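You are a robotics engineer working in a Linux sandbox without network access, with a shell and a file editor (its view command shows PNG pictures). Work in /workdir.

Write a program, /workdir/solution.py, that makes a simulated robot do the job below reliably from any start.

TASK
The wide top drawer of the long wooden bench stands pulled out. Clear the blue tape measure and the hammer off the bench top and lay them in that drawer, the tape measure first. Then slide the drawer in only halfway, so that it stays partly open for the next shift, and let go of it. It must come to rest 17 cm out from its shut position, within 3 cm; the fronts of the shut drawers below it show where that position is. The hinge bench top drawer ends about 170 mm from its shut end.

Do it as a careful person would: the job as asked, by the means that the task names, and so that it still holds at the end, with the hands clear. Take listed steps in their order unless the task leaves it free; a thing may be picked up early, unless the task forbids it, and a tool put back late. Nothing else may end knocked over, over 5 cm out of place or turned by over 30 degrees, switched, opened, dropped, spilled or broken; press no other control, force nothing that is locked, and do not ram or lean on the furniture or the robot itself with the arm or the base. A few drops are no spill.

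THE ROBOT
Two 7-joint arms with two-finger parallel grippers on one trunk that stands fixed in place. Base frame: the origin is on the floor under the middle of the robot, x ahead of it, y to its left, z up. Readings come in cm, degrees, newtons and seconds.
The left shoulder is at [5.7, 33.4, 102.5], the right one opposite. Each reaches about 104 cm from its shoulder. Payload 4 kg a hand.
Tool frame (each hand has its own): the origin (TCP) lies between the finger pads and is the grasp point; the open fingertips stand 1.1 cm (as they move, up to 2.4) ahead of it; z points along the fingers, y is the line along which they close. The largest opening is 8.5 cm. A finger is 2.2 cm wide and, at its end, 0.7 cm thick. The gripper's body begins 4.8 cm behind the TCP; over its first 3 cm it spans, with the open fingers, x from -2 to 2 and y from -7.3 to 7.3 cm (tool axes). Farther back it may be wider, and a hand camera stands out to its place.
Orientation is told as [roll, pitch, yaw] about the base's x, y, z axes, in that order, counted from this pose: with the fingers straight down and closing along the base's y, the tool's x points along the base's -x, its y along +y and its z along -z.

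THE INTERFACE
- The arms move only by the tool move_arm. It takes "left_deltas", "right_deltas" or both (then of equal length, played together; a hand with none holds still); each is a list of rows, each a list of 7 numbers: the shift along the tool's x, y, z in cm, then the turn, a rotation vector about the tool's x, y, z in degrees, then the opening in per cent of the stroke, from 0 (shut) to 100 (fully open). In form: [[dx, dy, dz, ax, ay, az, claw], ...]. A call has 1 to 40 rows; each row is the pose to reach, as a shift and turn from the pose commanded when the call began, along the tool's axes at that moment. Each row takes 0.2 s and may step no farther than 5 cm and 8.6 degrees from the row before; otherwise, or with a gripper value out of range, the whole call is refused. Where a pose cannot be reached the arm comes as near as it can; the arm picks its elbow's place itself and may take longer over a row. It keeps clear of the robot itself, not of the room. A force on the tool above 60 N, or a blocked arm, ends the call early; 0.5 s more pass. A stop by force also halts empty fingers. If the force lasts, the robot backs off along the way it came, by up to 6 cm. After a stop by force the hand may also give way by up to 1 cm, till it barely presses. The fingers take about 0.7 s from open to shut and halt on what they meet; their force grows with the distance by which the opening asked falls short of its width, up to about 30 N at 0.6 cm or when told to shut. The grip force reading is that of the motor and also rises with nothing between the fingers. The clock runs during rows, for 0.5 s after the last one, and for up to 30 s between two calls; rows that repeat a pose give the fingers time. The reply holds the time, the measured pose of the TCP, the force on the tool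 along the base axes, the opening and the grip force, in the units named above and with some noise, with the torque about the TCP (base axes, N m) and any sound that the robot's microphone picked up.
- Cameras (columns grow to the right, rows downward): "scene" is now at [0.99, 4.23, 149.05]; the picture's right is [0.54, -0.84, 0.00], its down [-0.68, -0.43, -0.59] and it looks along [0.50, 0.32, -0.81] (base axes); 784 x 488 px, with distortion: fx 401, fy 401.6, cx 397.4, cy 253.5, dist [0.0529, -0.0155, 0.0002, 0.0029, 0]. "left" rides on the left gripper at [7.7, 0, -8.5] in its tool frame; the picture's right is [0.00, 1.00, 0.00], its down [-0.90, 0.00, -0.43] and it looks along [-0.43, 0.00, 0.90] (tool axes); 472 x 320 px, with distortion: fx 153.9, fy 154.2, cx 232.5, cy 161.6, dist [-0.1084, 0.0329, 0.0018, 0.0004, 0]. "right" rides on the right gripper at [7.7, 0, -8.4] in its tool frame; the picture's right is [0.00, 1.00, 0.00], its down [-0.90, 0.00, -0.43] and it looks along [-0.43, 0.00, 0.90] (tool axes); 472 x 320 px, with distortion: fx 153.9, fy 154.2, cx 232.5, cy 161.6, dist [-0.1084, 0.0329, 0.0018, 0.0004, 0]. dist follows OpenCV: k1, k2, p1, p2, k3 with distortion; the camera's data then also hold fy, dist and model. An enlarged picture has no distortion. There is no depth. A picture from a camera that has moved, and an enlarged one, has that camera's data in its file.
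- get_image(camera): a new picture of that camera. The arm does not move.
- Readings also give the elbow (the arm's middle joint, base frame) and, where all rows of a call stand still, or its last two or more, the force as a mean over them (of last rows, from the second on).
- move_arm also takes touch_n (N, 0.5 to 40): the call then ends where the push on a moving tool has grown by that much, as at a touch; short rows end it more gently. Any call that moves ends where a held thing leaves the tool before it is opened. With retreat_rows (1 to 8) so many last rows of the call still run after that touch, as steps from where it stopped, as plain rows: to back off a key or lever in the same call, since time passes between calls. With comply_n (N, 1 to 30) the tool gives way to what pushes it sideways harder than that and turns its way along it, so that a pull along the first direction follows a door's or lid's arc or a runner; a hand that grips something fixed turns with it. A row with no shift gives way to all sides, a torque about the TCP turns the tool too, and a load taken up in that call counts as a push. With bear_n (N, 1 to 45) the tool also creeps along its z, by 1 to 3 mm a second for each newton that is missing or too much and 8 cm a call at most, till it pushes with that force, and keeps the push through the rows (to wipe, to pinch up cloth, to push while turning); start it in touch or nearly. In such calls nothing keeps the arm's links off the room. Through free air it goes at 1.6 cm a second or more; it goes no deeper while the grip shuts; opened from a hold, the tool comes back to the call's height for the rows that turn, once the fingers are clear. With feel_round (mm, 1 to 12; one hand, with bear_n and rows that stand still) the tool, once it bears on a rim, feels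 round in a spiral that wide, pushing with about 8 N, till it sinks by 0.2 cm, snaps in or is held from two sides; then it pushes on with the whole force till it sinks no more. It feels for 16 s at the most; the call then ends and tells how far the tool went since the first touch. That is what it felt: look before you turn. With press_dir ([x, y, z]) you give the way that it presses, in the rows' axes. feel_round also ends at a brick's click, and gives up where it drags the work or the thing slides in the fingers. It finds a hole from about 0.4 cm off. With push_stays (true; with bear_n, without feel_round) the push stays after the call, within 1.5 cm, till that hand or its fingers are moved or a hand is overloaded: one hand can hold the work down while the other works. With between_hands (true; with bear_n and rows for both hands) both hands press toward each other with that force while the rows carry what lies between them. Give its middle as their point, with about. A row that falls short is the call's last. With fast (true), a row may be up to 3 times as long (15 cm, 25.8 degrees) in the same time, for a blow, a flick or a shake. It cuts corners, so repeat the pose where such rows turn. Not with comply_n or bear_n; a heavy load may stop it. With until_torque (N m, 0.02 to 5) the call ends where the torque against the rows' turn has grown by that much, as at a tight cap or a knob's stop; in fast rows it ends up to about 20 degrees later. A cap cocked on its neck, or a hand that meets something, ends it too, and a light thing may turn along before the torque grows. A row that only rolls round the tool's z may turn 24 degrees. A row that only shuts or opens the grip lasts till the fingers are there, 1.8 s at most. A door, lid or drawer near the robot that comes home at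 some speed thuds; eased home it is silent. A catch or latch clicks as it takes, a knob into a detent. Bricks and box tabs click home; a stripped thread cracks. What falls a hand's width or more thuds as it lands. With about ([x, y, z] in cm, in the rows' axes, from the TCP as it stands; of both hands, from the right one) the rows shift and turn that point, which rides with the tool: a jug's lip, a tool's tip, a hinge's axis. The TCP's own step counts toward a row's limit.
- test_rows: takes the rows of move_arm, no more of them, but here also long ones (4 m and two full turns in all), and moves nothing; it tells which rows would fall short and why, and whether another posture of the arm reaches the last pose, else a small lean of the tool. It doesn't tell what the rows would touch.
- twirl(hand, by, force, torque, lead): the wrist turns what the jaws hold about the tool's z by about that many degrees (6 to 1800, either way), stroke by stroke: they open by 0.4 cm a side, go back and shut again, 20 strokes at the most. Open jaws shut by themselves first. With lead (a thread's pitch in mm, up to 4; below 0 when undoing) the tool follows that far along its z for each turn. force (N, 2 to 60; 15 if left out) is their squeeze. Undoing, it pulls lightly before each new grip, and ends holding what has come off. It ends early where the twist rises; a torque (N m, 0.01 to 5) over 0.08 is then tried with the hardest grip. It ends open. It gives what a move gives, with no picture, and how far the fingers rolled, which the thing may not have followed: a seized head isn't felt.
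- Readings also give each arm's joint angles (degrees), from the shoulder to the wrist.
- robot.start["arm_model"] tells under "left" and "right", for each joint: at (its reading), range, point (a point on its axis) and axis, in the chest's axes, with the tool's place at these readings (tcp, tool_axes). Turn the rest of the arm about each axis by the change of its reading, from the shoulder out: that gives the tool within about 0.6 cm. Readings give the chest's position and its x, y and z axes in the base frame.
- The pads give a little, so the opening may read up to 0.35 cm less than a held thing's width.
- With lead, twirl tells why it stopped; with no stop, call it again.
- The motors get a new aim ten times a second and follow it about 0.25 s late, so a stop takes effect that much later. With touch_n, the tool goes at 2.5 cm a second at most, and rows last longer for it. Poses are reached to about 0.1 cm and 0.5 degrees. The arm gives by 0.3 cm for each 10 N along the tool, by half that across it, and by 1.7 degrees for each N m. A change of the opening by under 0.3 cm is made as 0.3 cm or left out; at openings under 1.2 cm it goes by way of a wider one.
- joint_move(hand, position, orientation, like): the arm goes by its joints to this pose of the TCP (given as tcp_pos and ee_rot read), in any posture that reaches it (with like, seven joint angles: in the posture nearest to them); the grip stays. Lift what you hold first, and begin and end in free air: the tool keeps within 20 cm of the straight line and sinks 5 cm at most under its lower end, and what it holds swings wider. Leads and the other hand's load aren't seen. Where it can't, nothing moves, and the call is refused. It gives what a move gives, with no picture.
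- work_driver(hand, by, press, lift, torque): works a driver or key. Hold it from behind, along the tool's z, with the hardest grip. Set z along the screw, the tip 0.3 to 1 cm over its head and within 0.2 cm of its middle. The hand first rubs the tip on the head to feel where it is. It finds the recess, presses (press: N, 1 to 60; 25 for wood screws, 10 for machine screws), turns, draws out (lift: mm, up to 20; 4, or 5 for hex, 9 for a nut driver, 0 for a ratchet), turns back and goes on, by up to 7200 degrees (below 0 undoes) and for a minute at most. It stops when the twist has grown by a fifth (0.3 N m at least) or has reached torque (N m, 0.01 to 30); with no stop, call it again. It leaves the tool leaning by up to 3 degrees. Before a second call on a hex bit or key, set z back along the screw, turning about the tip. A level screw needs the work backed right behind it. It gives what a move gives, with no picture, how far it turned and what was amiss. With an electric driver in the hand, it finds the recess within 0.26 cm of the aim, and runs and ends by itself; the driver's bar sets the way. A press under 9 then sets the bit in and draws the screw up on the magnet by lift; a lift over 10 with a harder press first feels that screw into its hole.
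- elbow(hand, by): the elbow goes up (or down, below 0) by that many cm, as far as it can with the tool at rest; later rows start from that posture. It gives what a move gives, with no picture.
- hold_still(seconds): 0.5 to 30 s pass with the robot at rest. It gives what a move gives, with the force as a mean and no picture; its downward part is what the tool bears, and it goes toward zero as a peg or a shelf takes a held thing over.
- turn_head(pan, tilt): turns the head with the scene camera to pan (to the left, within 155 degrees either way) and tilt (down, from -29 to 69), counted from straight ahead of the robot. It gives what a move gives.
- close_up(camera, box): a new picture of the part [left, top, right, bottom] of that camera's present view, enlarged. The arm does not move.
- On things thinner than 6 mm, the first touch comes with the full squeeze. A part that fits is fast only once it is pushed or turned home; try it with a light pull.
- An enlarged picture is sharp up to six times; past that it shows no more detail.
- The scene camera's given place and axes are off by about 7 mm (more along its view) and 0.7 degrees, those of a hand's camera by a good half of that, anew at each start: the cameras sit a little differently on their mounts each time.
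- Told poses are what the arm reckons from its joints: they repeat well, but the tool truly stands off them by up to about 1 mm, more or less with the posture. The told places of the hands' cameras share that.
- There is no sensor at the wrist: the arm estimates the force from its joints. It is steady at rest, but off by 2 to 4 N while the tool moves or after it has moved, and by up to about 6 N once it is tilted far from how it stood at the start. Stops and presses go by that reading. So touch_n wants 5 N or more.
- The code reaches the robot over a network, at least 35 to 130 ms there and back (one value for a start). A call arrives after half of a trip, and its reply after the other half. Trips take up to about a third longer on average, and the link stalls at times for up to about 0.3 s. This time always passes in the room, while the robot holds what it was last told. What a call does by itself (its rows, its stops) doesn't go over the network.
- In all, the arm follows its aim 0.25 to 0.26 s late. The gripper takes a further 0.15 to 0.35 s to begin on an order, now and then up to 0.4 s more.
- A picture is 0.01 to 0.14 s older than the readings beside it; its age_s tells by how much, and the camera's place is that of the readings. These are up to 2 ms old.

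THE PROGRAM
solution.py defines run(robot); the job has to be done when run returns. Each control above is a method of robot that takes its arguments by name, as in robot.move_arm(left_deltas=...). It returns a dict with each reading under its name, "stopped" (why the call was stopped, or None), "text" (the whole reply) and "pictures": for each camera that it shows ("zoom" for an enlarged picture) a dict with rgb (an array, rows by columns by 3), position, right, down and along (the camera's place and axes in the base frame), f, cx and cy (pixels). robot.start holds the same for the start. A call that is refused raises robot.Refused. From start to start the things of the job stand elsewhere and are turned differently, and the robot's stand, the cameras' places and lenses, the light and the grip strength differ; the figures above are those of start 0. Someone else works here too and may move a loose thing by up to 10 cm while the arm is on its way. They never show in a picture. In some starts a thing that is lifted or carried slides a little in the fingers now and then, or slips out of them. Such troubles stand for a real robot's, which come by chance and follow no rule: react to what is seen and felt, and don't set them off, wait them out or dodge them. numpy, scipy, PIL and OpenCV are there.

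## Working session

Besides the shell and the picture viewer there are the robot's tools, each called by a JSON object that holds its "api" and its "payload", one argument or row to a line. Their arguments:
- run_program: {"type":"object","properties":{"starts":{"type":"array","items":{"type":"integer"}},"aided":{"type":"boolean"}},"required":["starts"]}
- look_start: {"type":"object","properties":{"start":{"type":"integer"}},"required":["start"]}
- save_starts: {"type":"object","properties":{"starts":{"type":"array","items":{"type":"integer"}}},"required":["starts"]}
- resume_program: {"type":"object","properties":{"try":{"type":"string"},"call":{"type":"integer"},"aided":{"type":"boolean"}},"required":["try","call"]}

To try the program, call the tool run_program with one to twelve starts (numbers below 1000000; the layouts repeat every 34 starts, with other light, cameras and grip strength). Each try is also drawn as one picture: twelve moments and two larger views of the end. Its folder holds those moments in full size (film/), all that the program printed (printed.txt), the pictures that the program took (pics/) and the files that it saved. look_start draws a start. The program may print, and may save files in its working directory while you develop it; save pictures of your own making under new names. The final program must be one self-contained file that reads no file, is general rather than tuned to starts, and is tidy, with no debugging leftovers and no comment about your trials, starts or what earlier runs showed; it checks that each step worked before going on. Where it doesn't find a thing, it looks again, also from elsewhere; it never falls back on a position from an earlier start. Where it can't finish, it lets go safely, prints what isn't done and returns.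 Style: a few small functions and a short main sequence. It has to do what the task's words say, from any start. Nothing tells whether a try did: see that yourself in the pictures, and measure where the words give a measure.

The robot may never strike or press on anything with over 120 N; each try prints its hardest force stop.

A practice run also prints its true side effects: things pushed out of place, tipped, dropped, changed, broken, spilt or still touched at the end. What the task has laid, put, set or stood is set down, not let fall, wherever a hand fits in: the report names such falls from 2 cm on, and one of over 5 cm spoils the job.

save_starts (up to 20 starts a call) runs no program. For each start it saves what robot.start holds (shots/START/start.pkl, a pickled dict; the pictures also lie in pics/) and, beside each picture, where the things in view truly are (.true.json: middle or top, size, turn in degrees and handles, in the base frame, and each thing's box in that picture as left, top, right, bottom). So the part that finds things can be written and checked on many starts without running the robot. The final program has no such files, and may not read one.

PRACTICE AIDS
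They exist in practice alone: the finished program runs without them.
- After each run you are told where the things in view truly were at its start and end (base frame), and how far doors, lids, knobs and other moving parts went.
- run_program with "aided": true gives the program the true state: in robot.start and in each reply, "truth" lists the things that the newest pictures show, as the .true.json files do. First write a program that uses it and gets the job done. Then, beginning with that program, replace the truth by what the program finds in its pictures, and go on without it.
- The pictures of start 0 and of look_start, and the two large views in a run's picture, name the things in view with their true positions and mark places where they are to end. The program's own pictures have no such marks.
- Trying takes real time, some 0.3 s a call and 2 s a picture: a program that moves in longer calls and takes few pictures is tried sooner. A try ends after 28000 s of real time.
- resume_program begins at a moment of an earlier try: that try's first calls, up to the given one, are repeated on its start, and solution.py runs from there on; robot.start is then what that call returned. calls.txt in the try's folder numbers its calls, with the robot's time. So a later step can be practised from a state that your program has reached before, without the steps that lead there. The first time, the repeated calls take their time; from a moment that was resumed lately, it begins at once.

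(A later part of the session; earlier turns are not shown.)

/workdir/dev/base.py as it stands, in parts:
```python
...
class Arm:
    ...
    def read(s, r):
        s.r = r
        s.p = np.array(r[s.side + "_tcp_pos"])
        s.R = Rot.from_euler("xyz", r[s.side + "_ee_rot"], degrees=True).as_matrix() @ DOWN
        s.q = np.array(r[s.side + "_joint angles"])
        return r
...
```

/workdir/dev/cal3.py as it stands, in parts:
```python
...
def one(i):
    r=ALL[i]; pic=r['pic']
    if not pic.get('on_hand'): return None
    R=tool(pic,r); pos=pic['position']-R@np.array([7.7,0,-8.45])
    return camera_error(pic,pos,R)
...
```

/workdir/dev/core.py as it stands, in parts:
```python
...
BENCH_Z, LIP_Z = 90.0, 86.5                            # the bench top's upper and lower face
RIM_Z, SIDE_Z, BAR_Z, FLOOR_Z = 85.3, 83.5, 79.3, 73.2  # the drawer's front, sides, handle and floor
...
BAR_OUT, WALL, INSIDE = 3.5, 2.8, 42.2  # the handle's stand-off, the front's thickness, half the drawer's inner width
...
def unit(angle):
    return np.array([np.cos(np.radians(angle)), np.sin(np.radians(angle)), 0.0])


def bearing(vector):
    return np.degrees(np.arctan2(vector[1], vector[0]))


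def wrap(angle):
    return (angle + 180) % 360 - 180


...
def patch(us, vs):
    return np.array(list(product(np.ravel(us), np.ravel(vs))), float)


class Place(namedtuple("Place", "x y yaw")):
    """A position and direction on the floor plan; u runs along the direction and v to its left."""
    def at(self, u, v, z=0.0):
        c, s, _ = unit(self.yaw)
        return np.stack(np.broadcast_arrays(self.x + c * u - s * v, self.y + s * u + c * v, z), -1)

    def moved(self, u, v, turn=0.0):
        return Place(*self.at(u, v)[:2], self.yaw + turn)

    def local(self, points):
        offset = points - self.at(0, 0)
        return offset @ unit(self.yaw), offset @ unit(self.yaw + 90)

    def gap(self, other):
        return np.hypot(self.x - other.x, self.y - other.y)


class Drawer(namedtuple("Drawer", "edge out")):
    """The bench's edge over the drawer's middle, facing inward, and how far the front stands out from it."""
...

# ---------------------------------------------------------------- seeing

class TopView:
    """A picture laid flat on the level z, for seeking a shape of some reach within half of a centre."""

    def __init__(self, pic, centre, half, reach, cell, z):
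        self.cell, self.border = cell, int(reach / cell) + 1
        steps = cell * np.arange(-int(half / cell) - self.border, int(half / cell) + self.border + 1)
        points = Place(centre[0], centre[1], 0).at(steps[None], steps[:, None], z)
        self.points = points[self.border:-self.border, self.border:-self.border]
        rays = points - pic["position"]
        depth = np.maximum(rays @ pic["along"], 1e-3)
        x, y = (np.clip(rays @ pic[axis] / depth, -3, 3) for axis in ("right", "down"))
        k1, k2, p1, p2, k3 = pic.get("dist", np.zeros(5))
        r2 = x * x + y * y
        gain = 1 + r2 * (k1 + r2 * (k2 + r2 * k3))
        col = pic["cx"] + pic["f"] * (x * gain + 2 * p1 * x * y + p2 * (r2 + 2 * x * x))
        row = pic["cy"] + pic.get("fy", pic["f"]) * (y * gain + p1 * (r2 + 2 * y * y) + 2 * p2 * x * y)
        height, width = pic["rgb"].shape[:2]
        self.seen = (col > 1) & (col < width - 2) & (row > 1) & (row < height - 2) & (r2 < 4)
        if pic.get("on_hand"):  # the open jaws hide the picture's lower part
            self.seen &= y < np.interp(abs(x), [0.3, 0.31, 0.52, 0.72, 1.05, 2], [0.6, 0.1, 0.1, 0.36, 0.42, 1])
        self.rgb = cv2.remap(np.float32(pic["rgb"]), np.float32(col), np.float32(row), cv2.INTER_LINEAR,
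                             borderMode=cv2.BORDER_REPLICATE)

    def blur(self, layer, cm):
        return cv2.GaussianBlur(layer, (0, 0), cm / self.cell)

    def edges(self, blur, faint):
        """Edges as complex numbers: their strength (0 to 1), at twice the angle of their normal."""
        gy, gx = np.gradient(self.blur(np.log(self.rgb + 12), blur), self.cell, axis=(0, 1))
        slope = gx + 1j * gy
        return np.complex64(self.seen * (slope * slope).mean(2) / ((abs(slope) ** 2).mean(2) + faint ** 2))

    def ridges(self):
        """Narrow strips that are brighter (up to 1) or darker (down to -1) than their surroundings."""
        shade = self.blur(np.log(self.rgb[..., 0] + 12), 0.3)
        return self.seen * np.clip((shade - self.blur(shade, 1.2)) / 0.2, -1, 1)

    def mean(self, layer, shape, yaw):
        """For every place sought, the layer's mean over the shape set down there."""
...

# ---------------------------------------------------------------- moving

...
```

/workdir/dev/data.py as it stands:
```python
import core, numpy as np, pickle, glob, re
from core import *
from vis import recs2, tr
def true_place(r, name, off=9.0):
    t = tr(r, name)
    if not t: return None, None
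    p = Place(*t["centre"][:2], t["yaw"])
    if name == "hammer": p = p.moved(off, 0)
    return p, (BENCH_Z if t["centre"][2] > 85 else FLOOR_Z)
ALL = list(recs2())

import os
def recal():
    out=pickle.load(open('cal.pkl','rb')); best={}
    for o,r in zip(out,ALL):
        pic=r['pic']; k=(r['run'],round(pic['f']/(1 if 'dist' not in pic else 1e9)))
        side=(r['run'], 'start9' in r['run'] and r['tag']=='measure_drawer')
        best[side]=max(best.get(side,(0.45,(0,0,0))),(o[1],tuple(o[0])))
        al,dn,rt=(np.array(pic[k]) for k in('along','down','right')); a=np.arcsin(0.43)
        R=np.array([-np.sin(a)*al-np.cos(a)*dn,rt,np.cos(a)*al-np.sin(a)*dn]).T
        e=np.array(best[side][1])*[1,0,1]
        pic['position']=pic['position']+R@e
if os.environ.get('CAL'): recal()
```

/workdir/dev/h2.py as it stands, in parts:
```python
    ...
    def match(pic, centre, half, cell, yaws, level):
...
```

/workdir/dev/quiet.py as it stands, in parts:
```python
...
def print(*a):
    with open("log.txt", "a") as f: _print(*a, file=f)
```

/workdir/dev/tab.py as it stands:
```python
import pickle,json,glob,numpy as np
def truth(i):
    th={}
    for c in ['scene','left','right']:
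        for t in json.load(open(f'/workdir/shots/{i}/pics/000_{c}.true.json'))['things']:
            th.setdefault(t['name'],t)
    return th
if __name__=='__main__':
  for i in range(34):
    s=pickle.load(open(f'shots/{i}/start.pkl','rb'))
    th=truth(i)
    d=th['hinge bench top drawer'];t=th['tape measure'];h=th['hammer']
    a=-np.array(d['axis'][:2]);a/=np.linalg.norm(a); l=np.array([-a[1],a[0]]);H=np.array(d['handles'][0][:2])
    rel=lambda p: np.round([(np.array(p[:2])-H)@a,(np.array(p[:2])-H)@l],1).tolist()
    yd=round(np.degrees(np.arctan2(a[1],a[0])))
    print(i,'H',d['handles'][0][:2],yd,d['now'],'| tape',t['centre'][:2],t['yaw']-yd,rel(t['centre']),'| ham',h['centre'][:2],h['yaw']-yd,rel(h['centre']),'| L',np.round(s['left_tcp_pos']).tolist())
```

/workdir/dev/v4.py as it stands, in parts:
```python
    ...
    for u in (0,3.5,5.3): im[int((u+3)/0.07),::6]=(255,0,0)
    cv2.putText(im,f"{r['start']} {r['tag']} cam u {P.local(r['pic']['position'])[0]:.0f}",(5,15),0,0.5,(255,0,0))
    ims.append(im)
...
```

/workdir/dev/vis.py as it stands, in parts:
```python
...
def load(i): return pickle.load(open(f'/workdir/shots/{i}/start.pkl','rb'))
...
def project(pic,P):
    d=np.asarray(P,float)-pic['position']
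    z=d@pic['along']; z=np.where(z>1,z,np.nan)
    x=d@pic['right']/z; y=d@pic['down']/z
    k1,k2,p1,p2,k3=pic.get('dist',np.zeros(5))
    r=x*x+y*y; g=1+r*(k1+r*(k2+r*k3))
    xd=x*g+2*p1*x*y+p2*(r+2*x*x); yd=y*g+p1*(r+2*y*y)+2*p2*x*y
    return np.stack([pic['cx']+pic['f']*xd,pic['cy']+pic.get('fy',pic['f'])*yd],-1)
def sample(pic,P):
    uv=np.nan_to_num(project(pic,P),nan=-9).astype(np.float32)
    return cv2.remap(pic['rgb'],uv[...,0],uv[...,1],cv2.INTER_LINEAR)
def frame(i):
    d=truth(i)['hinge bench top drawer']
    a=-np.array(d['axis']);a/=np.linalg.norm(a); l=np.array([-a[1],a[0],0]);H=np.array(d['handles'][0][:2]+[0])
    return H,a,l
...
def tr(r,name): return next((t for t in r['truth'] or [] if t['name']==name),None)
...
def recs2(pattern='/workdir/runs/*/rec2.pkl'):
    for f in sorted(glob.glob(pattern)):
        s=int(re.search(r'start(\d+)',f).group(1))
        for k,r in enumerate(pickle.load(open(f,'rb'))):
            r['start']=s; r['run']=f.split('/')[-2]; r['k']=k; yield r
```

```bash
cd /workdir/dev; cat vis.py; cat v_rec.py; cp core.py core_v1.py; cp wrap.py wrap_v1.py; python3 -c "
from data import *
from collections import Counter
print(Counter((r['tag'],r['thing']) for r in ALL))
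print({r['pic']['rgb'].shape for r in ALL})
r=[r for r in ALL if r['tag']=='seek'][0]
print({k:v for k,v in r['pic'].items() if k!='rgb'})
for t in r['truth']: print(t)
"; ls ../runs | tail -30
```

```text
import pickle, json, numpy as np, cv2
from PIL import Image
import sys; sys.path.insert(0,'/workdir/dev')
from tab import truth
def load(i): return pickle.load(open(f'/workdir/shots/{i}/start.pkl','rb'))
def loadpic(path):
    j=json.load(open(path+'.json'))
    p={k:(np.array(v) if isinstance(v,list) else v) for k,v in j.items()}
    p['rgb']=np.array(Image.open(path+'.png').convert('RGB')); return p
def project(pic,P):
    d=np.asarray(P,float)-pic['position']
    z=d@pic['along']; z=np.where(z>1,z,np.nan)
    x=d@pic['right']/z; y=d@pic['down']/z
    k1,k2,p1,p2,k3=pic.get('dist',np.zeros(5))
    r=x*x+y*y; g=1+r*(k1+r*(k2+r*k3))
    xd=x*g+2*p1*x*y+p2*(r+2*x*x); yd=y*g+p1*(r+2*y*y)+2*p2*x*y
    return np.stack([pic['cx']+pic['f']*xd,pic['cy']+pic.get('fy',pic['f'])*yd],-1)
def sample(pic,P):
    uv=np.nan_to_num(project(pic,P),nan=-9).astype(np.float32)
    return cv2.remap(pic['rgb'],uv[...,0],uv[...,1],cv2.INTER_LINEAR)
def frame(i):
    d=truth(i)['hinge bench top drawer']
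    a=-np.array(d['axis']);a/=np.linalg.norm(a); l=np.array([-a[1],a[0],0]);H=np.array(d['handles'][0][:2]+[0])
    return H,a,l
import glob,re
def recs(pattern='/workdir/runs/*/rec.pkl'):
    for f in sorted(glob.glob(pattern)):
        s=int(re.search(r'start(\d+)',f).group(1))
        for r in pickle.load(open(f,'rb')):
            r['start']=s; r['run']=f.split('/')[-2]; yield r
def tr(r,name): return next((t for t in r['truth'] or [] if t['name']==name),None)
def unit(a): return np.array([np.cos(np.radians(a)), np.sin(np.radians(a)), 0.0])
def recs2(pattern='/workdir/runs/*/rec2.pkl'):
    for f in sorted(glob.glob(pattern)):
        s=int(re.search(r'start(\d+)',f).group(1))
        for k,r in enumerate(pickle.load(open(f,'rb'))):
            r['start']=s; r['run']=f.split('/')[-2]; r['k']=k; yield r
import sys,pickle,numpy as np,cv2
from PIL import Image
def mont(ims,cols,w=520):
    ims=[cv2.resize(i,(w,int(w*0.68)),interpolation=cv2.INTER_AREA) for i in ims]
    while len(ims)%cols: ims.append(np.zeros_like(ims[0]))
    return np.vstack([np.hstack(ims[i:i+cols]) for i in range(0,len(ims),cols)])
if __name__=='__main__':
    ims=[]
    for a in sys.argv[1:]:
        run,ks=a.split(':')
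        R=pickle.load(open(f'/workdir/runs/{run}/rec2.pkl','rb'))
        for k in ks.split(','):
            r=R[int(k)]; im=np.ascontiguousarray(r['pic']['rgb']).copy()
            im=cv2.resize(im,(520,353),interpolation=cv2.INTER_AREA)
            cv2.putText(im,f"{run} {k} {r['tag']} {r['t']}",(3,14),0,0.45,(0,255,0),1); ims.append(im)
    Image.fromarray(mont(ims,min(3,len(ims)))).save('a.png')
Counter({('seek', 'tape measure'): 71, ('seek', 'hammer'): 62, ('measure_drawer', 'hammer'): 51, ('pick10', 'tape measure'): 45, ('pick10', 'hammer'): 36, ('pick4.5', 'tape measure'): 33, ('measure_drawer', None): 28, ('pick4.5', 'hammer'): 28, ('find_drawer', None): 2})
{(319, 472, 3), (320, 472, 3)}
{'position': array([ 62.51775439,  45.75306433, 126.19012865]), 'right': array([-0.0192, -0.9998,  0.0011]), 'down': array([-0.9967,  0.0191, -0.08  ]), 'along': array([ 0.08  , -0.0026, -0.9968]), 'f': 194.5, 'cx': 231.4, 'cy': 210.2, 'age_s': 0.107, 'on_hand': True}
{'name': 'tape measure', 'centre': [69.8, 51.6, 91.7], 'size': [7.6, 3.4, 7.1], 'yaw': -120.0, 'tilt': 90, 'foot_top_z': [90.0, 93.4]}
{'name': 'hinge bench top drawer inside', 'top': [62.5, 67.0, 73.2], 'size': [84.4, 52.8], 'yaw': -90.0}
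{'name': 'hammer', 'centre': [74.6, 36.7, 91.5], 'size': [31.0, 10.6, 3.1], 'yaw': 0.0, 'tilt': 0, 'foot_top_z': [89.9, 93.1], 'handles': [[67.7, 36.8, 91.2]]}
{'name': 'hinge bench top drawer', 'centre': [56.3, 67.0, 75.7], 'handles': [[29.8, 67.0, 79.3]], 'moves': 'slides', 'axis': [-1.0, 0.0, 0.0], 'now': 33.0, 'shut_open': [0.0, 42.9]}
{'name': 'steel butt hinge', 'centre': [75.0, 70.0, 90.4], 'size': [6.2, 4.6, 0.8], 'yaw': 177.0, 'tilt': 0, 'foot_top_z': [90.0, 90.8]}
{'name': 'steel cup hinge', 'centre': [74.9, 15.0, 90.8], 'size': [9.7, 3.4, 1.6], 'yaw': 153.0, 'tilt': 0, 'foot_top_z': [90.0, 91.6]}
{'name': 'steel cup hinge', 'centre': [82.0, 75.1, 90.8], 'size': [9.7, 3.4, 1.6], 'yaw': 91.0, 'tilt': 0, 'foot_top_z': [90.0, 91.6]}
011_start8
011_start9
012_start13
012_start14
012_start16
012_start17
012_start18
012_start19
012_start20
012_start21
012_start22
012_start23
012_start24
012_start25
013_start17
014_start17
015_start17
016_start17
017_start17
018_start22
019_start17
020_start4
021_start14
022_start17
023_start17
024_start17
025_start4
026_start17
027_start22
028_start17
```

```bash
cd /workdir/dev; cat > v_tape.py <<'EOF'
from data import *
from vis import sample
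from PIL import Image
ims=[];seen=set()
for r in ALL:
    if r['tag'] not in('seek','pick4.5'): continue
    if r['thing']!='tape measure': continue
    p,l=true_place(r,'tape measure')
    if p is None: continue
    key=(r['start'],r['tag'],l)
    if key in seen: continue
    seen.add(key)
    s=np.arange(-7,7,0.11)
    im=sample(r['pic'],p.at(s[None],-s[:,None],l+3.4)).copy()
    cv2.putText(im,f"{r['start']} {r['tag']}",(2,10),0,0.35,(0,255,0),1); ims.append(im)
print(len(ims))
while len(ims)%11: ims.append(np.zeros_like(ims[0]))
Image.fromarray(np.vstack([np.hstack(ims[i:i+11]) for i in range(0,len(ims),11)])).save('a.png')
EOF
CAL=1 python3 v_tape.py
```

```text
76
```

View /workdir/dev/a.png

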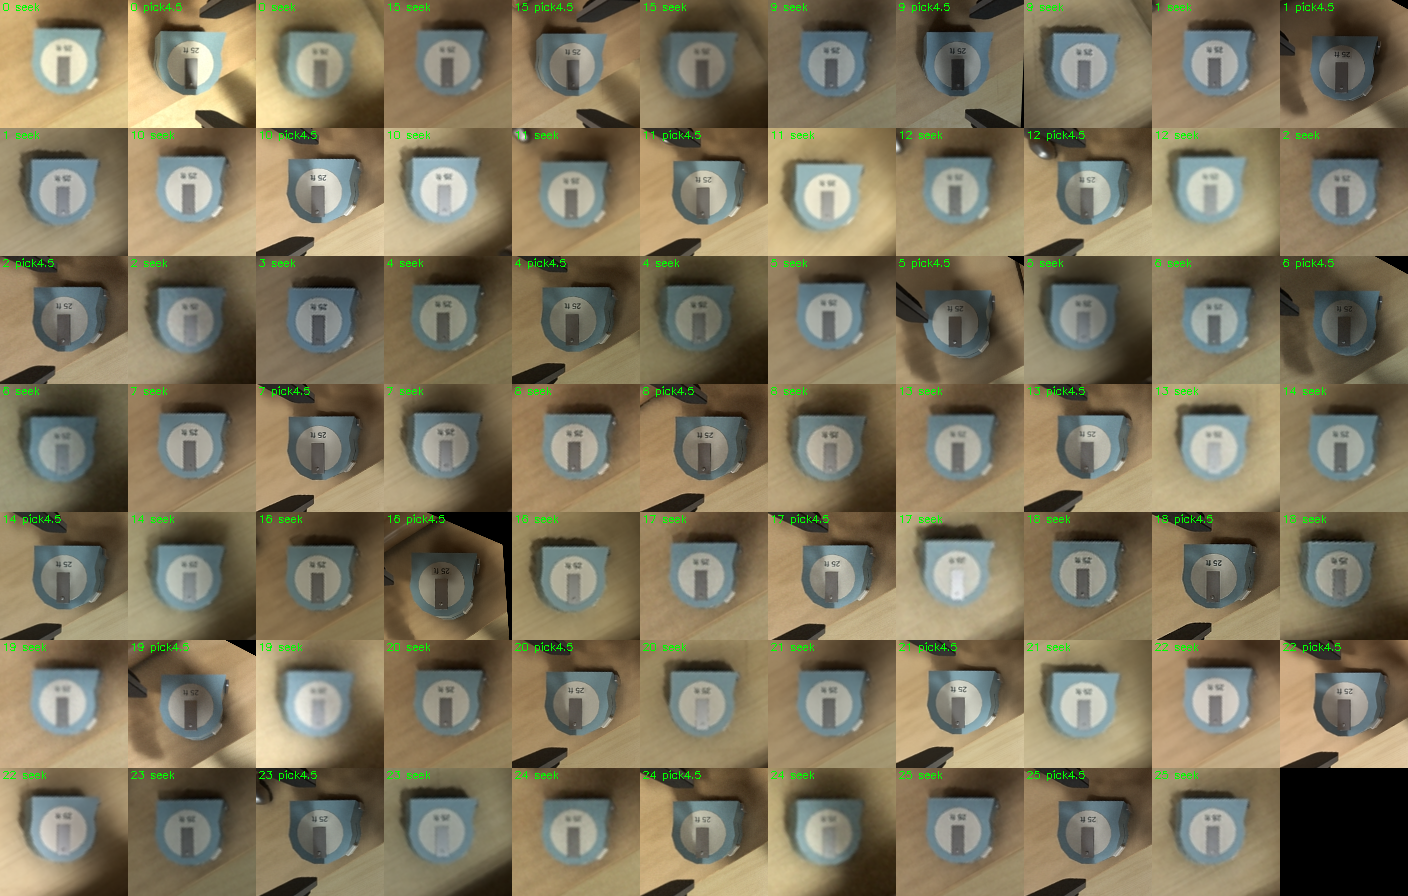

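```bash
cd /workdir/dev; python3 - <<'EOF'
s=open('core.py').read()
a=s.index("# ---------------------------------------------------------------- seeing")
b=s.index("# ---------------------------------------------------------------- moving")
seeing='''# ---------------------------------------------------------------- seeing

# Where a shape is sought: cell by cell within along and across of a place, at these turns from its direction.
Search = namedtuple("Search", "centre along across cell turns")


def colours(pic, points):
    """What the picture shows at these points, and which of them are in view."""
    rays = points - pic["position"]
    depth = np.maximum(rays @ pic["along"], 1e-3)
    x, y = (np.clip(rays @ pic[axis] / depth, -3, 3) for axis in ("right", "down"))
    k1, k2, p1, p2, k3 = pic.get("dist", np.zeros(5))
    r2 = x * x + y * y
    gain = 1 + r2 * (k1 + r2 * (k2 + r2 * k3))
    col = pic["cx"] + pic["f"] * (x * gain + 2 * p1 * x * y + p2 * (r2 + 2 * x * x))
    row = pic["cy"] + pic.get("fy", pic["f"]) * (y * gain + p1 * (r2 + 2 * y * y) + 2 * p2 * x * y)
    height, width = pic["rgb"].shape[:2]
    seen = (col > 1) & (col < width - 2) & (row > 1) & (row < height - 2) & (r2 < 4)
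    if pic.get("on_hand"):  # the open jaws hide the picture's lower part
        seen &= y < np.interp(abs(x), [0.3, 0.31, 0.52, 0.72, 1.05, 2], [0.6, 0.1, 0.1, 0.36, 0.42, 1])
    maps = np.float32(col), np.float32(row)
    return cv2.remap(np.float32(pic["rgb"]), *maps, cv2.INTER_LINEAR, borderMode=cv2.BORDER_REPLICATE), seen


class TopView:
    """A picture laid flat on the level z, over the area of a search and a shape's reach beyond it."""

    def __init__(self, pic, search, reach, z):
        self.search, self.cell, self.border = search, search.cell, int(reach / search.cell) + 1
        counts = [int(half / self.cell) + self.border for half in (search.along, search.across)]
        us, vs = (self.cell * np.arange(-count, count + 1) for count in counts)
        points = search.centre.at(us[None], vs[:, None], z)
        self.points = points[self.border:-self.border, self.border:-self.border]
        self.rgb, self.seen = colours(pic, points)

    def blur(self, layer, cm):
        return cv2.GaussianBlur(layer, (0, 0), cm / self.cell)

    def shade(self, blur):
        """The logarithms of red, green and blue; their differences stay the same in light and shadow."""
        return self.blur(np.log(self.rgb + 10), blur).transpose(2, 0, 1)

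    def edges(self, blur, faint):
        """Edges as complex numbers: their strength (0 to 1), at twice the angle of their normal."""
        across, along = np.gradient(self.shade(blur), self.cell, axis=(1, 2))
        slope = along + 1j * across
        return np.complex64(self.seen * (slope * slope).mean(0) / ((abs(slope) ** 2).mean(0) + faint ** 2))

    def ridges(self, blur, surround, full):
        """How much brighter (up to 1) or darker (down to -1) each spot is than its surroundings."""
        return self.seen * np.clip((self.shade(blur)[0] - self.shade(surround)[0]) / full, -1, 1)

    def mean(self, layer, shape, turn):
        """For every place sought, the layer's mean over the shape set down there."""
        layer, (rows, cols) = np.float32(layer), self.points.shape[:2]
        corners = np.rint(Place(0, 0, turn).at(*shape.T) / self.cell).astype(int) + self.border
        return sum(layer[y:y + rows, x:x + cols] for x, y, _ in corners) / len(shape)

    def best(self, rate):
        """The highest rating and its place."""
        found = []
        for turn in self.search.turns:
            scores = rate(turn)
            x, y, _ = self.points.reshape(-1, 3)[scores.argmax()]
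            found.append((scores.max(), Place(x, y, self.search.centre.yaw + turn)))
        return max(found)


def facing(edges, normal):
    return (edges * np.complex64(np.exp(-2j * np.radians(normal)))).real


def match_front(pics, search):
    """The middle of the drawer's front: a bright rim, with two side walls and a bare floor behind it."""
    across, back = np.arange(-44, 45, 2), np.arange(4, 30, 2)
    levels = [[TopView(pic, search, 54, z) for pic in pics] for z in (RIM_Z, SIDE_Z, FLOOR_Z)]
    front, sides, floor = (sum(view.edges(max(0.7 * search.cell, 0.3), 0.15) for view in views) for views in levels)
    rim, view = sum(view.ridges(0.3, 1.25, 0.2) for view in levels[0]), levels[0][0]
    return view.best(lambda turn: view.mean(facing(front, turn), patch((0, 1.6), across), turn)
                     + view.mean(rim, patch((0.5, 1.1), across), turn)
                     + view.mean(facing(sides, turn + 90), patch(back, (-43.5, -42.4, 42.4, 43.5)), turn)
                     - view.mean(abs(floor), patch(back[4:11:2], across[5:-5:2]), turn))


def match_edge(pic, front):
    """The bench top's edge: the line behind the front where the drawer's yellow wood gives way to a redder one."""
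    view = TopView(pic, Search(front.moved(26, 0), 18, 0, 0.25, [0]), 36, LIP_Z)
    red, green, _ = view.shade(0.3)
    step = view.seen * np.tanh(np.gradient(red - green, view.cell, axis=1) / 0.08)
    return view.best(lambda turn: view.mean(step, patch(0, np.arange(-35, 36)), turn))


def tape_outline(grow):
    """The case round its middle: a half circle, and a flat base on its left."""
    r = 3.55 + grow
    arc = [r * unit(angle)[:2] for angle in range(180, 361, 12)]
    return np.vstack([arc, patch((-r, r), (0.9, 1.8, 2.7)), patch(np.linspace(-r, r, 11), r)])


def match_tape(pic, search, level):
    """The tape measure: blue just inside its outline, and not blue just outside it."""
    view, below = (TopView(pic, search, 6, level + z) for z in (3.3, 0.3))
    top, bottom = (v.seen * np.clip(2 * (v.shade(0.15)[2] - v.shade(0.15)[0]) + 0.6, 0, 1) for v in (view, below))
    footprint = np.minimum(top, bottom)
    return view.best(lambda turn: view.mean(top, tape_outline(-0.35), turn)
                     - view.mean(footprint, tape_outline(0.35), turn))


def match_hammer(pic, search, level):
    """The hammer's balance point, facing its head: a steel bar across the end of a wooden handle."""
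    view = TopView(pic, search, 25, level + 1.4)
    red, _, blue = view.shade(0.15)
    ground = cv2.medianBlur(np.uint8(np.clip(150 * (red - blue), 0, 255)), int(9 / view.cell) | 1) / 150
    steel = view.seen * np.clip((ground - (red - blue)) / 0.25, 0, 1)
    wood = view.seen * np.clip((red - blue) / 0.15 - 0.7, 0, 1)
    dark, edges = (-view.ridges(0.15, 2, 0.35)).clip(0), view.edges(0.12, 0.12)
    bar, neck, shaft = np.arange(-4.5, 4.6), np.arange(-5.1, 2.5, 1.5), np.arange(-23.1, -6, 2.5)

    def rate(turn):
        def mean(layer, us, vs, share=0.6):
            shape = patch(us, vs)
            return view.mean(layer, shape, turn) / np.maximum(view.mean(view.seen, shape, turn), share)

        def sides(us, vs, share):
            return np.minimum(mean(lines, us, vs, share), mean(lines, us, np.negative(vs), share))

        def handle(us, share):
            return sides(us, (0.8, 1.15, 1.5), share) - 0.7 * mean(lines, us, (-3.2, 3.2), share).clip(0)

        lines = facing(edges, turn + 90)
        head = (mean(steel, (4.3, 4.9, 5.5), bar) - 0.5 * mean(steel, (2.1, 7.7), bar[::3])
                - 0.5 * mean(steel, (4.3, 5.5), (-6.6, 6.6)))
        rim = sides((4.5, 5.3), (5.0, 5.4), 0.6) - mean(lines, (3.6, 6.2), (-4.3, -3.5, -2.7, 2.7, 3.5, 4.3))
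        straight = np.sqrt(handle(neck, 0.5).clip(0) * (handle(shaft, 0.3) + 0.1).clip(0.05))
        wooden = mean(wood, np.arange(-23, 2, 2), (-0.8, 0.8), 0.2) ** 2 * (1 - mean(dark, neck, (-0.5, 0.5)))
        return head.clip(0) * rim.clip(0) * straight * wooden
    return view.best(rate)


def fingertip_outline(grow):
    """Points along the edges of the open fingertips, as the hand's camera sees them, in the tool's axes."""
    inner, outer = 4.25 - grow, 4.95 + grow
    points = ([(-1.1, inner, z) for z in (0.9, 0.2, -0.5, -1.2)] + [(x, inner, 1.1) for x in (-0.7, 0, 0.7)]
              + [(1.1, y, 1.1 + 1.3 * grow) for y in (4.4, 4.6, 4.8)] + [(1.1, outer, z) for z in (0.9, 0.5)])
    return np.vstack([points, np.multiply(points, (1, -1, 1))])


def match_fingers(pic, pos, R):
    """A rating, and how far off its told place (in the tool's axes) a hand camera must sit to show the fingers so."""
    errors = np.array(list(product(np.arange(-1.5, 1.51, 0.1), repeat=3)))
    outside, inside = (colours(pic, pos + (fingertip_outline(grow) - errors[:, None]) @ R.T)[0][..., 0] + 10
                       for grow in (0.08, -0.08))
    scores = np.tanh(np.log(outside / inside) / 0.6).mean(1)
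    return scores.max(), tuple(errors[scores.argmax()])


# sure: the least rating that counts; middle: the height of the grip; claw: the opening to come with
Thing = namedtuple("Thing", "name match sure middle width claw rolls outline")
TAPE = Thing("tape measure", match_tape, 0.62, 1.7, 7.1, 100, (0,), tape_outline(0.5))
HAMMER = Thing("hammer", match_hammer, 0.12, 1.3, 2.4, 65, range(-20, 21, 5),
               np.vstack([patch(np.arange(-24.5, 3.5, 3), (-1.6, 1.6)), patch((3.4, 6.5), (-5.4, 0, 5.4))]))


'''
open('core.py','w').write(s[:a]+seeing+s[b:])
EOF
cat > data.py <<'EOF'
import core, numpy as np, pickle, glob, re, os
from core import *
from vis import recs2, tr
def true_place(r, name, off=9.0):
    t = tr(r, name)
    if not t: return None, None
    p = Place(*t["centre"][:2], t["yaw"])
    if name == "hammer": p = p.moved(off, 0)
    return p, (BENCH_Z if t["centre"][2] > 85 else FLOOR_Z)
ALL = list(recs2())
def recal():
    """old runs (number < 29) had only a sideways correction"""
    out=pickle.load(open('cal.pkl','rb')); best={}
    for o,r in zip(out,[r for r in ALL if int(r['run'][:3])<29]):
        pic=r['pic']
        side=(r['run'], 'start9' in r['run'] and r['tag']=='measure_drawer')
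        best[side]=max(best.get(side,(0.45,(0,0,0))),(o[1],tuple(o[0])))
        al,dn,rt=(np.array(pic[k]) for k in('along','down','right')); a=np.arcsin(0.43)
        R=np.array([-np.sin(a)*al-np.cos(a)*dn,rt,np.cos(a)*al-np.sin(a)*dn]).T
        pic['position']=pic['position']+R@(np.array(best[side][1])*[1,0,1])
recal()
def true_drawer(r):
    from vis import frame
    H,a,l=frame(r['start']%34)
    return Drawer(Place(*(H+35*a)[:2],bearing(a)),31.5)
EOF
cat > ev.py <<'EOF'
from data import *
import sys
from multiprocessing import Pool
from vis import project
def in_view(r,p,l):
    uv=project(r['pic'],p.at(4,0,l+1.5)); h,w=r['pic']['rgb'].shape[:2]
    return 0.04*w<uv[0]<0.96*w and 0.04*h<uv[1]<0.8*h
def close_one(a):
    i,name,fn,turns=a; r=ALL[i]; match=FN[fn]; p,l=true_place(r,name)
    rng=np.random.default_rng(i); c=p.moved(*rng.uniform(-1,1,2),rng.normal()*1.5)
    s,q=match(r['pic'],Search(c,3,3,0.15,turns),l)
    return i,s,*p.local(q.at(0,0)),wrap(q.yaw-p.yaw)
def areas(drawer,pic):
    u,v=drawer.edge.local(pic['position'])
    hidden=-u*(BENCH_Z-FLOOR_Z)/(pic['position'][2]-BENCH_Z)
    return [(BENCH_Z,drawer.edge.moved(22,v),22,50),(FLOOR_Z,drawer.edge.moved((hidden-drawer.out)/2,0),(hidden+drawer.out)/2-2,INSIDE)]
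def far_one(a):
    i,name,fn=a; r=ALL[i]; match=FN[fn]; p,l=true_place(r,name)
    pic=r['pic']; out=[]
    for level,*area in areas(true_drawer(r),pic):
        s,q=match(pic,Search(*area,0.35,range(0,360,4)),level)
        s2,q=match(pic,Search(q,1,1,0.12,np.arange(-6,7,1.5)),level)
        good=p is not None and l==level and p.gap(q)<2.5
        out.append((level,s,s2,good,q,(*p.local(q.at(0,0)),wrap(q.yaw-p.yaw)) if good else None, p is not None and l==level and in_view(r,p,l)))
    return i,out
FN={}
def centred(r,name):
    p,l=true_place(r,name); pic=r['pic']
    z=(np.array(pic['along'])*0.9-np.array(pic['down'])*0.43); tcp=pic['position']+z*8.45+(np.array(pic['along'])*0.43+np.array(pic['down'])*0.9)*7.7
    return np.hypot(*p.local(tcp+z*(l+1.3-tcp[2])/z[2]))<3
def close(name,fn,show=8,turns=[0]):
    FN['f']=fn
    idx=[i for i,r in enumerate(ALL) if r['tag'].startswith('pick') and r['thing']==name and tr(r,name) and centred(r,name)]
    with Pool(2) as P: R=np.array(P.map(close_one,[(i,name,'f',turns) for i in idx]))
    for tag in sorted({ALL[i]['tag'] for i in idx}):
        m=np.array([ALL[int(i)]['tag']==tag for i in R[:,0]]); E=R[m]
        print(tag,len(E),'score min/p10/med',np.round(np.percentile(E[:,1],[0,10,50]),2),'mean',np.round(E[:,2:].mean(0),2),'sd',np.round(E[:,2:].std(0),2),'max',np.round(abs(E[:,2:]).max(0),2))
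    bad=np.maximum(np.maximum(abs(R[:,2]),abs(R[:,3])),abs(R[:,4])/6)
    for k in list(np.argsort(-bad)[:show])+list(np.argsort(R[:,1])[:show//2]):
        r=ALL[int(R[k,0])]; print('  ',r['run'],r['k'],r['tag'],np.round(R[k,1:],2))
def far(name,fn,show=6,every=1,fine=False):
    FN['f']=fn
    idx=[i for i,r in enumerate(ALL) if r['tag']=='seek'];seen=set();keep=[]
    for i in idx:
        r=ALL[i];p,l=true_place(r,name);key=(r['start'],None if p is None else tuple(np.round(p)),tuple(np.round(r['pic']['position'])))
        if key not in seen: seen.add(key);keep.append(i)
    with Pool(2) as P: R=P.map(far_one,[(i,name,'f') for i in keep[::every]])
    for col in (0,1):
        T=[];F=[];M=[]
        for i,out in R:
            r=ALL[i]
            for level,s,s2,good,q,e,should in out:
                d=(round(float((s,s2)[col]),2),r['run'],r['k'],level,np.round(q).tolist())
                if good: T.append((*d,np.round(e,1).tolist()))
                else: F.append(d)
                if should and not good: M.append(d)
        E=np.array([t[-1] for t in T]); print(('coarse','fine')[col],'true',len(T),'p0/5/50',np.percentile([t[0] for t in T],[0,5,50]).round(2),'err mean',E.mean(0).round(2),'sd',E.std(0).round(2),'max',abs(E).max(0))
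        for t in sorted(T)[:show]: print('   T',t)
        for t in sorted(F)[::-1][:show]: print('   F',t)
    for t in M[:show]: print('   MISS',t)
    for t in sorted(T,key=lambda t:-abs(t[-1][2]))[:3]: print('   YAW',t)
if __name__=='__main__':
    close('hammer',match_hammer,show=4); close('tape measure',match_tape,show=4)
    far('tape measure',match_tape,show=4); far('hammer',match_hammer,show=4)
EOF
time python3 ev.py
```

```text
pick10 36 score min/p10/med [0.06 0.09 0.21] mean [ 0.02 -0.01 -0.04] sd [0.41 0.25 1.77] max [0.96 0.67 3.83]
pick4.5 28 score min/p10/med [0.03 0.06 0.16] mean [ 0.01 -0.1   0.26] sd [0.39 0.2  1.51] max [1.05 0.51 3.17]
   011_start12 7 pick4.5 [ 0.26  1.05 -0.02  0.72]
   011_start12 6 pick10 [0.28 0.96 0.41 1.01]
   011_start7 10 pick4.5 [ 0.07  0.78 -0.1   1.53]
   012_start17 6 pick10 [ 0.11 -0.75 -0.31  2.49]
   011_start5 10 pick4.5 [ 0.03 -0.37  0.11  0.11]
   012_start22 7 pick4.5 [ 0.05 -0.02 -0.24 -2.97]
pick10 45 score min/p10/med [0.81 0.9  0.97] mean [-0.05 -0.12  0.14] sd [0.13 0.17 1.43] max [0.3  0.46 3.99]
pick4.5 28 score min/p10/med [0.82 0.87 0.96] mean [ 0.   -0.04 -0.48] sd [0.16 0.12 1.57] max [0.38 0.31 3.57]
   011_start11 5 pick10 [ 0.89 -0.13 -0.12  3.99]
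   012_start19 6 pick4.5 [ 0.97  0.1  -0.11 -3.57]
   012_start23 3 pick4.5 [ 0.99  0.2  -0.04  3.35]
   012_start25 2 pick10 [ 0.99  0.    0.04 -3.16]
   010_start0 2 pick10 [ 0.81 -0.17  0.04 -0.62]
   012_start16 6 pick4.5 [ 0.82 -0.07 -0.08  1.77]
coarse true 92 p0/5/50 [0.57 0.71 0.85] err mean [-0.3   0.1  -1.77] sd [0.19 0.22 6.67] max [ 0.7  0.5 64.5]
   T (0.57, '010_start0', 5, 73.2, [47.0, 35.0, 240.0], [-0.5, -0.1, -1.5])
   T (0.64, '010_start15', 5, 73.2, [48.0, 33.0, 242.0], [-0.5, 0.3, 2.5])
   T (0.66, '010_start9', 8, 73.2, [47.0, -11.0, 130.0], [-0.4, -0.0, -64.5])
   T (0.71, '011_start11', 8, 73.2, [41.0, 40.0, 226.0], [-0.5, -0.4, -0.5])
   F (0.55, '010_start9', 8, 90.0, [104.0, -8.0, 40.0])
   F (0.52, '011_start6', 11, 90.0, [85.0, 73.0, 86.0])
   F (0.52, '011_start6', 8, 90.0, [85.0, 73.0, 86.0])
   F (0.45, '012_start23', 5, 90.0, [80.0, 80.0, 90.0])
fine true 92 p0/5/50 [0.58 0.72 0.87] err mean [-0.3   0.1  -1.77] sd [0.19 0.22 6.67] max [ 0.7  0.5 64.5]
   T (0.58, '010_start0', 5, 73.2, [47.0, 35.0, 240.0], [-0.5, -0.1, -1.5])
   T (0.64, '010_start15', 5, 73.2, [48.0, 33.0, 242.0], [-0.5, 0.3, 2.5])
   T (0.67, '010_start9', 8, 73.2, [47.0, -11.0, 130.0], [-0.4, -0.0, -64.5])
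   T (0.7, '011_start11', 8, 73.2, [41.0, 40.0, 226.0], [-0.5, -0.4, -0.5])
   F (0.52, '010_start9', 8, 90.0, [104.0, -8.0, 40.0])
   F (0.51, '011_start6', 8, 90.0, [85.0, 73.0, 86.0])
   F (0.5, '011_start6', 11, 90.0, [85.0, 73.0, 86.0])
   F (0.45, '012_start23', 5, 90.0, [80.0, 80.0, 90.0])
   YAW (0.67, '010_start9', 8, 73.2, [47.0, -11.0, 130.0], [-0.4, -0.0, -64.5])
   YAW (0.83, '011_start7', 8, 73.2, [43.0, 34.0, 236.0], [-0.3, 0.3, -4.5])
   YAW (0.78, '012_start19', 8, 73.2, [43.0, 34.0, 240.0], [-0.4, 0.0, -3.5])
coarse true 63 p0/5/50 [0.08 0.12 0.23] err mean [ 0.03  0.05 -0.93] sd [0.35 0.22 1.9 ] max [1.  0.6 5. ]
   T (0.08, '011_start5', 11, 73.2, [47.0, 51.0, 270.0], [-0.2, 0.2, -1.5])
   T (0.1, '011_start1', 1, 90.0, [74.0, 50.0, 90.0], [-0.1, 0.2, 0.5])
   T (0.1, '011_start7', 5, 90.0, [79.0, 33.0, 0.0], [0.2, -0.1, -3.0])
   T (0.12, '011_start7', 1, 90.0, [79.0, 32.0, 0.0], [0.2, -0.2, -3.0])
   F (0.1, '011_start7', 8, 73.2, [37.0, 39.0, 270.0])
   F (0.1, '011_start7', 5, 73.2, [37.0, 39.0, 270.0])
   F (0.09, '011_start6', 7, 73.2, [37.0, 28.0, 59.0])
   F (0.09, '011_start5', 7, 73.2, [38.0, 28.0, 60.0])
fine true 63 p0/5/50 [0.12 0.24 0.38] err mean [ 0.03  0.05 -0.93] sd [0.35 0.22 1.9 ] max [1.  0.6 5. ]
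   T (0.12, '011_start5', 11, 73.2, [47.0, 51.0, 270.0], [-0.2, 0.2, -1.5])
   T (0.19, '011_start11', 1, 90.0, [74.0, 49.0, 88.0], [0.7, 0.1, -5.0])
   T (0.2, '011_start1', 1, 90.0, [74.0, 50.0, 90.0], [-0.1, 0.2, 0.5])
   T (0.24, '011_start12', 1, 90.0, [73.0, 51.0, 86.0], [0.7, -0.4, -2.5])
   F (0.11, '011_start4', 4, 73.2, [37.0, 27.0, 58.0])
   F (0.1, '011_start5', 7, 73.2, [38.0, 28.0, 60.0])
   F (0.09, '012_start24', 8, 73.2, [36.0, 40.0, 268.0])
   F (0.09, '011_start7', 4, 73.2, [37.0, 27.0, 58.0])
   YAW (0.19, '011_start11', 1, 90.0, [74.0, 49.0, 88.0], [0.7, 0.1, -5.0])
   YAW (0.29, '010_start9', 11, 73.2, [58.0, 1.0, 220.0], [-0.1, -0.1, -4.5])
   YAW (0.45, '010_start0', 1, 90.0, [83.0, 36.0, 356.0], [-0.2, -0.6, -4.0])
real	1m22.007s
user	2m37.876s
sys	0m3.786s
```

```bash
cd /workdir/dev; python3 v_rec.py 010_start9:8 011_start6:8 012_start23:5 010_start0:5 011_start5:11 011_start7:8
```

```text
(no output)
```

View /workdir/dev/a.png

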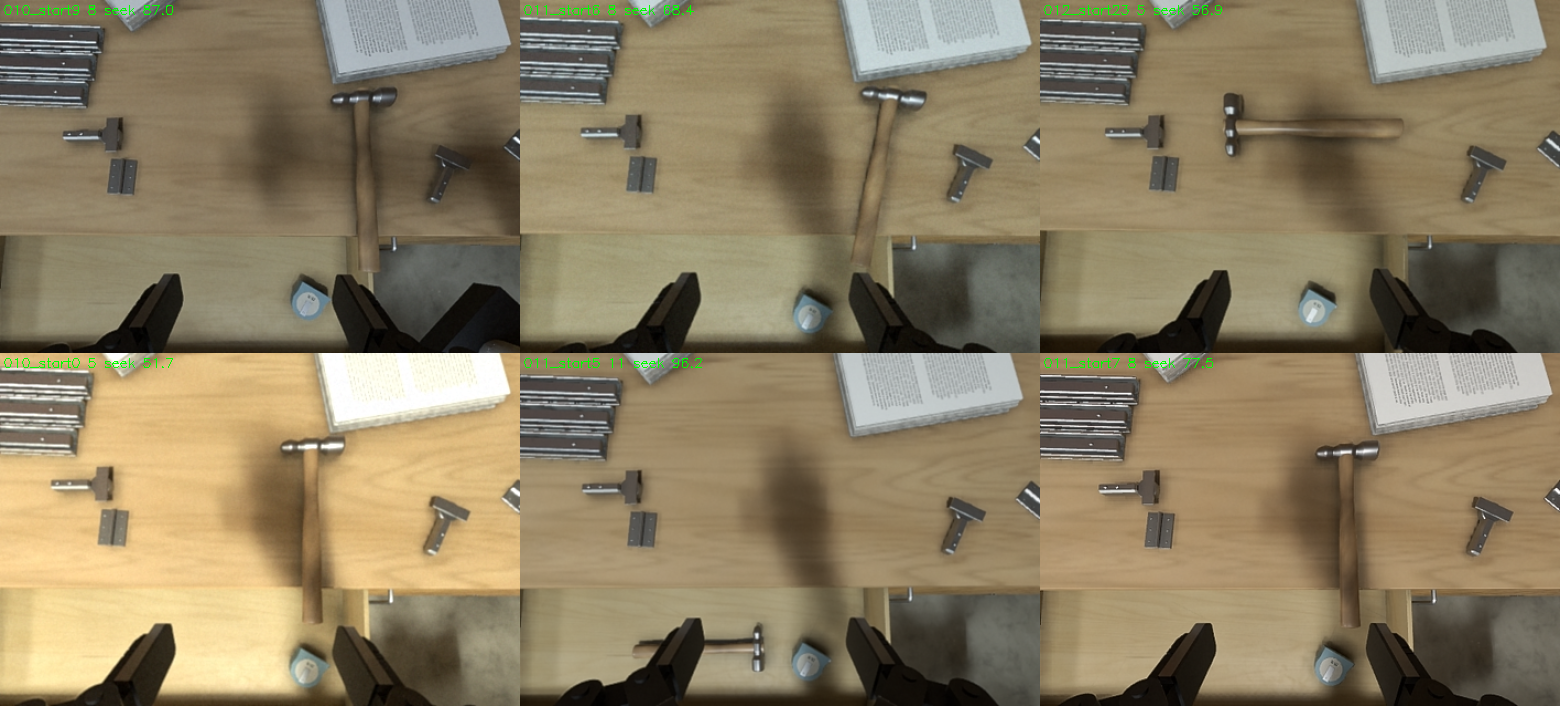

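```bash
cd /workdir/dev; sed -i 's/(FLOOR_Z,drawer.edge.moved((hidden-drawer.out)\/2,0),(hidden+drawer.out)\/2-2,INSIDE)/(FLOOR_Z,drawer.edge.moved((hidden+5.5-drawer.out)\/2,0),(hidden+drawer.out-5.5)\/2,INSIDE-3)/' ev.py; cat > tp2.py <<'EOF'
from ev import *
def cool(view,win):
    red,_,blue=view.shade(0.15)
    ground=cv2.medianBlur(np.uint8(np.clip(150*(red-blue),0,255)),int(win/view.cell)|1)/150
    return view.seen*(ground-(red-blue))
def make(**k):
    P=dict(a=0.1,b=0.6,m=0.35,win=16,wl=0.0); P.update(k)
    label=np.array([1.7*unit(a)[:2] for a in range(0,360,30)])
    def match(pic,search,level):
        view,below=(TopView(pic,search,9,level+z) for z in (3.3,0.3))
        top,bottom=(np.clip((cool(v,P['win'])-P['a'])/P['b'],0,1) for v in (view,below))
        foot=np.minimum(top,bottom)
        return view.best(lambda t: view.mean(top,tape_outline(-P['m']),t)-view.mean(foot,tape_outline(P['m']),t)-P['wl']*view.mean(top,label,t))
    return match
if __name__=='__main__':
    for k in (dict(),dict(a=0.2,b=0.5),dict(a=0.2,b=0.5,wl=0.4),dict(a=0.3,b=0.4,m=0.45)):
        print('=====',k); f=make(**k); close('tape measure',f,show=0); far('tape measure',f,show=2,every=2)
EOF
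time python3 tp2.py | grep -v "^coarse"
```

```text
===== {}
pick10 45 score min/p10/med [0.79 0.84 0.88] mean [-0.06 -0.06  0.14] sd [0.13 0.18 1.43] max [0.3  0.38 3.99]
pick4.5 28 score min/p10/med [0.77 0.8  0.82] mean [-0.   -0.02 -0.48] sd [0.17 0.11 1.57] max [0.38 0.21 3.57]
   T (0.5, '010_start0', 5, 73.2, [47.0, 35.0, 240.0], [-0.5, -0.2, -1.5])
   T (0.53, '011_start12', 5, 73.2, [42.0, 39.0, 242.0], [-0.6, 0.5, -0.5])
   F (0.29, '011_start4', 5, 90.0, [86.0, 30.0, 86.0])
   F (0.29, '010_start0', 5, 90.0, [90.0, 35.0, 90.0])
fine true 46 p0/5/50 [0.52 0.57 0.76] err mean [-0.28  0.1  -1.35] sd [0.17 0.21 0.81] max [0.6 0.5 3.5]
   T (0.52, '010_start0', 5, 73.2, [47.0, 35.0, 240.0], [-0.5, -0.2, -1.5])
   T (0.54, '011_start12', 5, 73.2, [42.0, 39.0, 242.0], [-0.6, 0.5, -0.5])
   F (0.3, '010_start0', 5, 90.0, [90.0, 35.0, 90.0])
   F (0.28, '011_start4', 5, 90.0, [86.0, 30.0, 86.0])
   YAW (0.69, '011_start4', 5, 73.2, [43.0, 34.0, 238.0], [-0.6, 0.3, -3.5])
   YAW (0.75, '011_start6', 7, 73.2, [42.0, 34.0, 238.0], [-0.2, -0.1, -2.5])
   YAW (0.64, '011_start8', 5, 73.2, [43.0, 33.0, 238.0], [-0.4, 0.1, -2.5])
===== {'a': 0.2, 'b': 0.5}
pick10 45 score min/p10/med [0.76 0.81 0.86] mean [-0.03 -0.05  0.14] sd [0.13 0.17 1.43] max [0.3  0.36 3.99]
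pick4.5 28 score min/p10/med [0.73 0.76 0.79] mean [-0.01 -0.01 -0.48] sd [0.17 0.11 1.57] max [0.38 0.21 3.57]
   T (0.45, '010_start0', 5, 73.2, [47.0, 35.0, 242.0], [-0.4, -0.1, 0.5])
   T (0.48, '011_start12', 5, 73.2, [42.0, 39.0, 240.0], [-0.7, 0.5, -2.5])
   F (0.25, '010_start0', 5, 90.0, [90.0, 35.0, 92.0])
   F (0.23, '011_start4', 5, 90.0, [86.0, 30.0, 86.0])
fine true 46 p0/5/50 [0.46 0.5  0.74] err mean [-0.29  0.1  -1.49] sd [0.19 0.22 1.02] max [0.7 0.5 3.5]
   T (0.46, '010_start0', 5, 73.2, [47.0, 35.0, 242.0], [-0.4, -0.1, 0.5])
   T (0.49, '011_start12', 5, 73.2, [42.0, 39.0, 240.0], [-0.7, 0.5, -2.5])
   F (0.25, '010_start0', 5, 90.0, [90.0, 35.0, 92.0])
   F (0.22, '011_start4', 5, 90.0, [86.0, 30.0, 86.0])
   YAW (0.7, '012_start21', 4, 73.2, [41.0, 39.0, 238.0], [-0.5, -0.0, -3.5])
   YAW (0.76, '010_start9', 7, 73.2, [47.0, -11.0, 192.0], [-0.6, -0.2, -3.0])
   YAW (0.73, '011_start1', 7, 73.2, [41.0, 37.0, 237.0], [-0.2, 0.1, -3.0])
===== {'a': 0.2, 'b': 0.5, 'wl': 0.4}
pick10 45 score min/p10/med [0.65 0.71 0.74] mean [-0.04 -0.05  0.14] sd [0.13 0.17 1.43] max [0.3  0.36 3.99]
pick4.5 28 score min/p10/med [0.66 0.68 0.71] mean [-0.01 -0.02 -0.48] sd [0.17 0.11 1.57] max [0.38 0.21 3.57]
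   T (0.4, '010_start0', 5, 73.2, [47.0, 35.0, 242.0], [-0.4, -0.1, 0.5])
   T (0.44, '011_start12', 5, 73.2, [42.0, 39.0, 240.0], [-0.7, 0.5, -2.5])
   F (0.25, '010_start0', 5, 90.0, [90.0, 35.0, 92.0])
   F (0.21, '011_start7', 8, 90.0, [85.0, 32.0, 92.0])
fine true 46 p0/5/50 [0.41 0.45 0.66] err mean [-0.29  0.1  -1.42] sd [0.19 0.22 1.11] max [0.7 0.5 3.5]
   T (0.41, '010_start0', 5, 73.2, [47.0, 35.0, 242.0], [-0.4, -0.1, 0.5])
   T (0.44, '011_start12', 5, 73.2, [42.0, 39.0, 240.0], [-0.7, 0.5, -2.5])
   F (0.25, '010_start0', 5, 90.0, [90.0, 35.0, 92.0])
   F (0.21, '011_start7', 8, 90.0, [85.0, 32.0, 92.0])
   YAW (0.62, '012_start21', 4, 73.2, [41.0, 39.0, 238.0], [-0.5, -0.0, -3.5])
   YAW (0.66, '010_start9', 7, 73.2, [47.0, -11.0, 192.0], [-0.6, -0.2, -3.0])
   YAW (0.65, '011_start1', 7, 73.2, [41.0, 37.0, 237.0], [-0.2, 0.1, -3.0])
===== {'a': 0.3, 'b': 0.4, 'm': 0.45}
pick10 45 score min/p10/med [0.72 0.78 0.83] mean [-0.06 -0.08  0.14] sd [0.13 0.17 1.43] max [0.3  0.38 3.99]
pick4.5 28 score min/p10/med [0.67 0.7  0.74] mean [-0.01 -0.05 -0.48] sd [0.17 0.12 1.57] max [0.38 0.23 3.57]
   T (0.38, '010_start0', 5, 73.2, [47.0, 35.0, 326.0], [-0.4, -0.1, 84.5])
   T (0.39, '011_start12', 5, 73.2, [42.0, 39.0, 242.0], [-0.7, 0.4, -0.5])
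   F (0.2, '010_start0', 5, 90.0, [90.0, 35.0, 91.0])
   F (0.15, '011_start4', 5, 90.0, [86.0, 30.0, 84.0])
fine true 46 p0/5/50 [0.39 0.42 0.7 ] err mean [-0.31  0.06  0.36] sd [ 0.19  0.22 12.58] max [ 0.7  0.6 84.5]
   T (0.39, '011_start12', 5, 73.2, [42.0, 39.0, 242.0], [-0.7, 0.4, -0.5])
   T (0.4, '010_start0', 5, 73.2, [47.0, 35.0, 326.0], [-0.4, -0.1, 84.5])
   F (0.2, '010_start0', 5, 90.0, [90.0, 35.0, 91.0])
   F (0.15, '011_start3', 4, 73.2, [51.0, 59.0, 296.0])
   YAW (0.4, '010_start0', 5, 73.2, [47.0, 35.0, 326.0], [-0.4, -0.1, 84.5])
   YAW (0.74, '012_start18', 6, 73.2, [43.0, 34.0, 250.0], [-0.5, 0.1, -4.5])
   YAW (0.86, '011_start8', 1, 90.0, [65.0, 47.0, 237.0], [-0.1, 0.1, -3.0])
real	0m27.863s
user	0m51.466s
sys	0m1.920s
```

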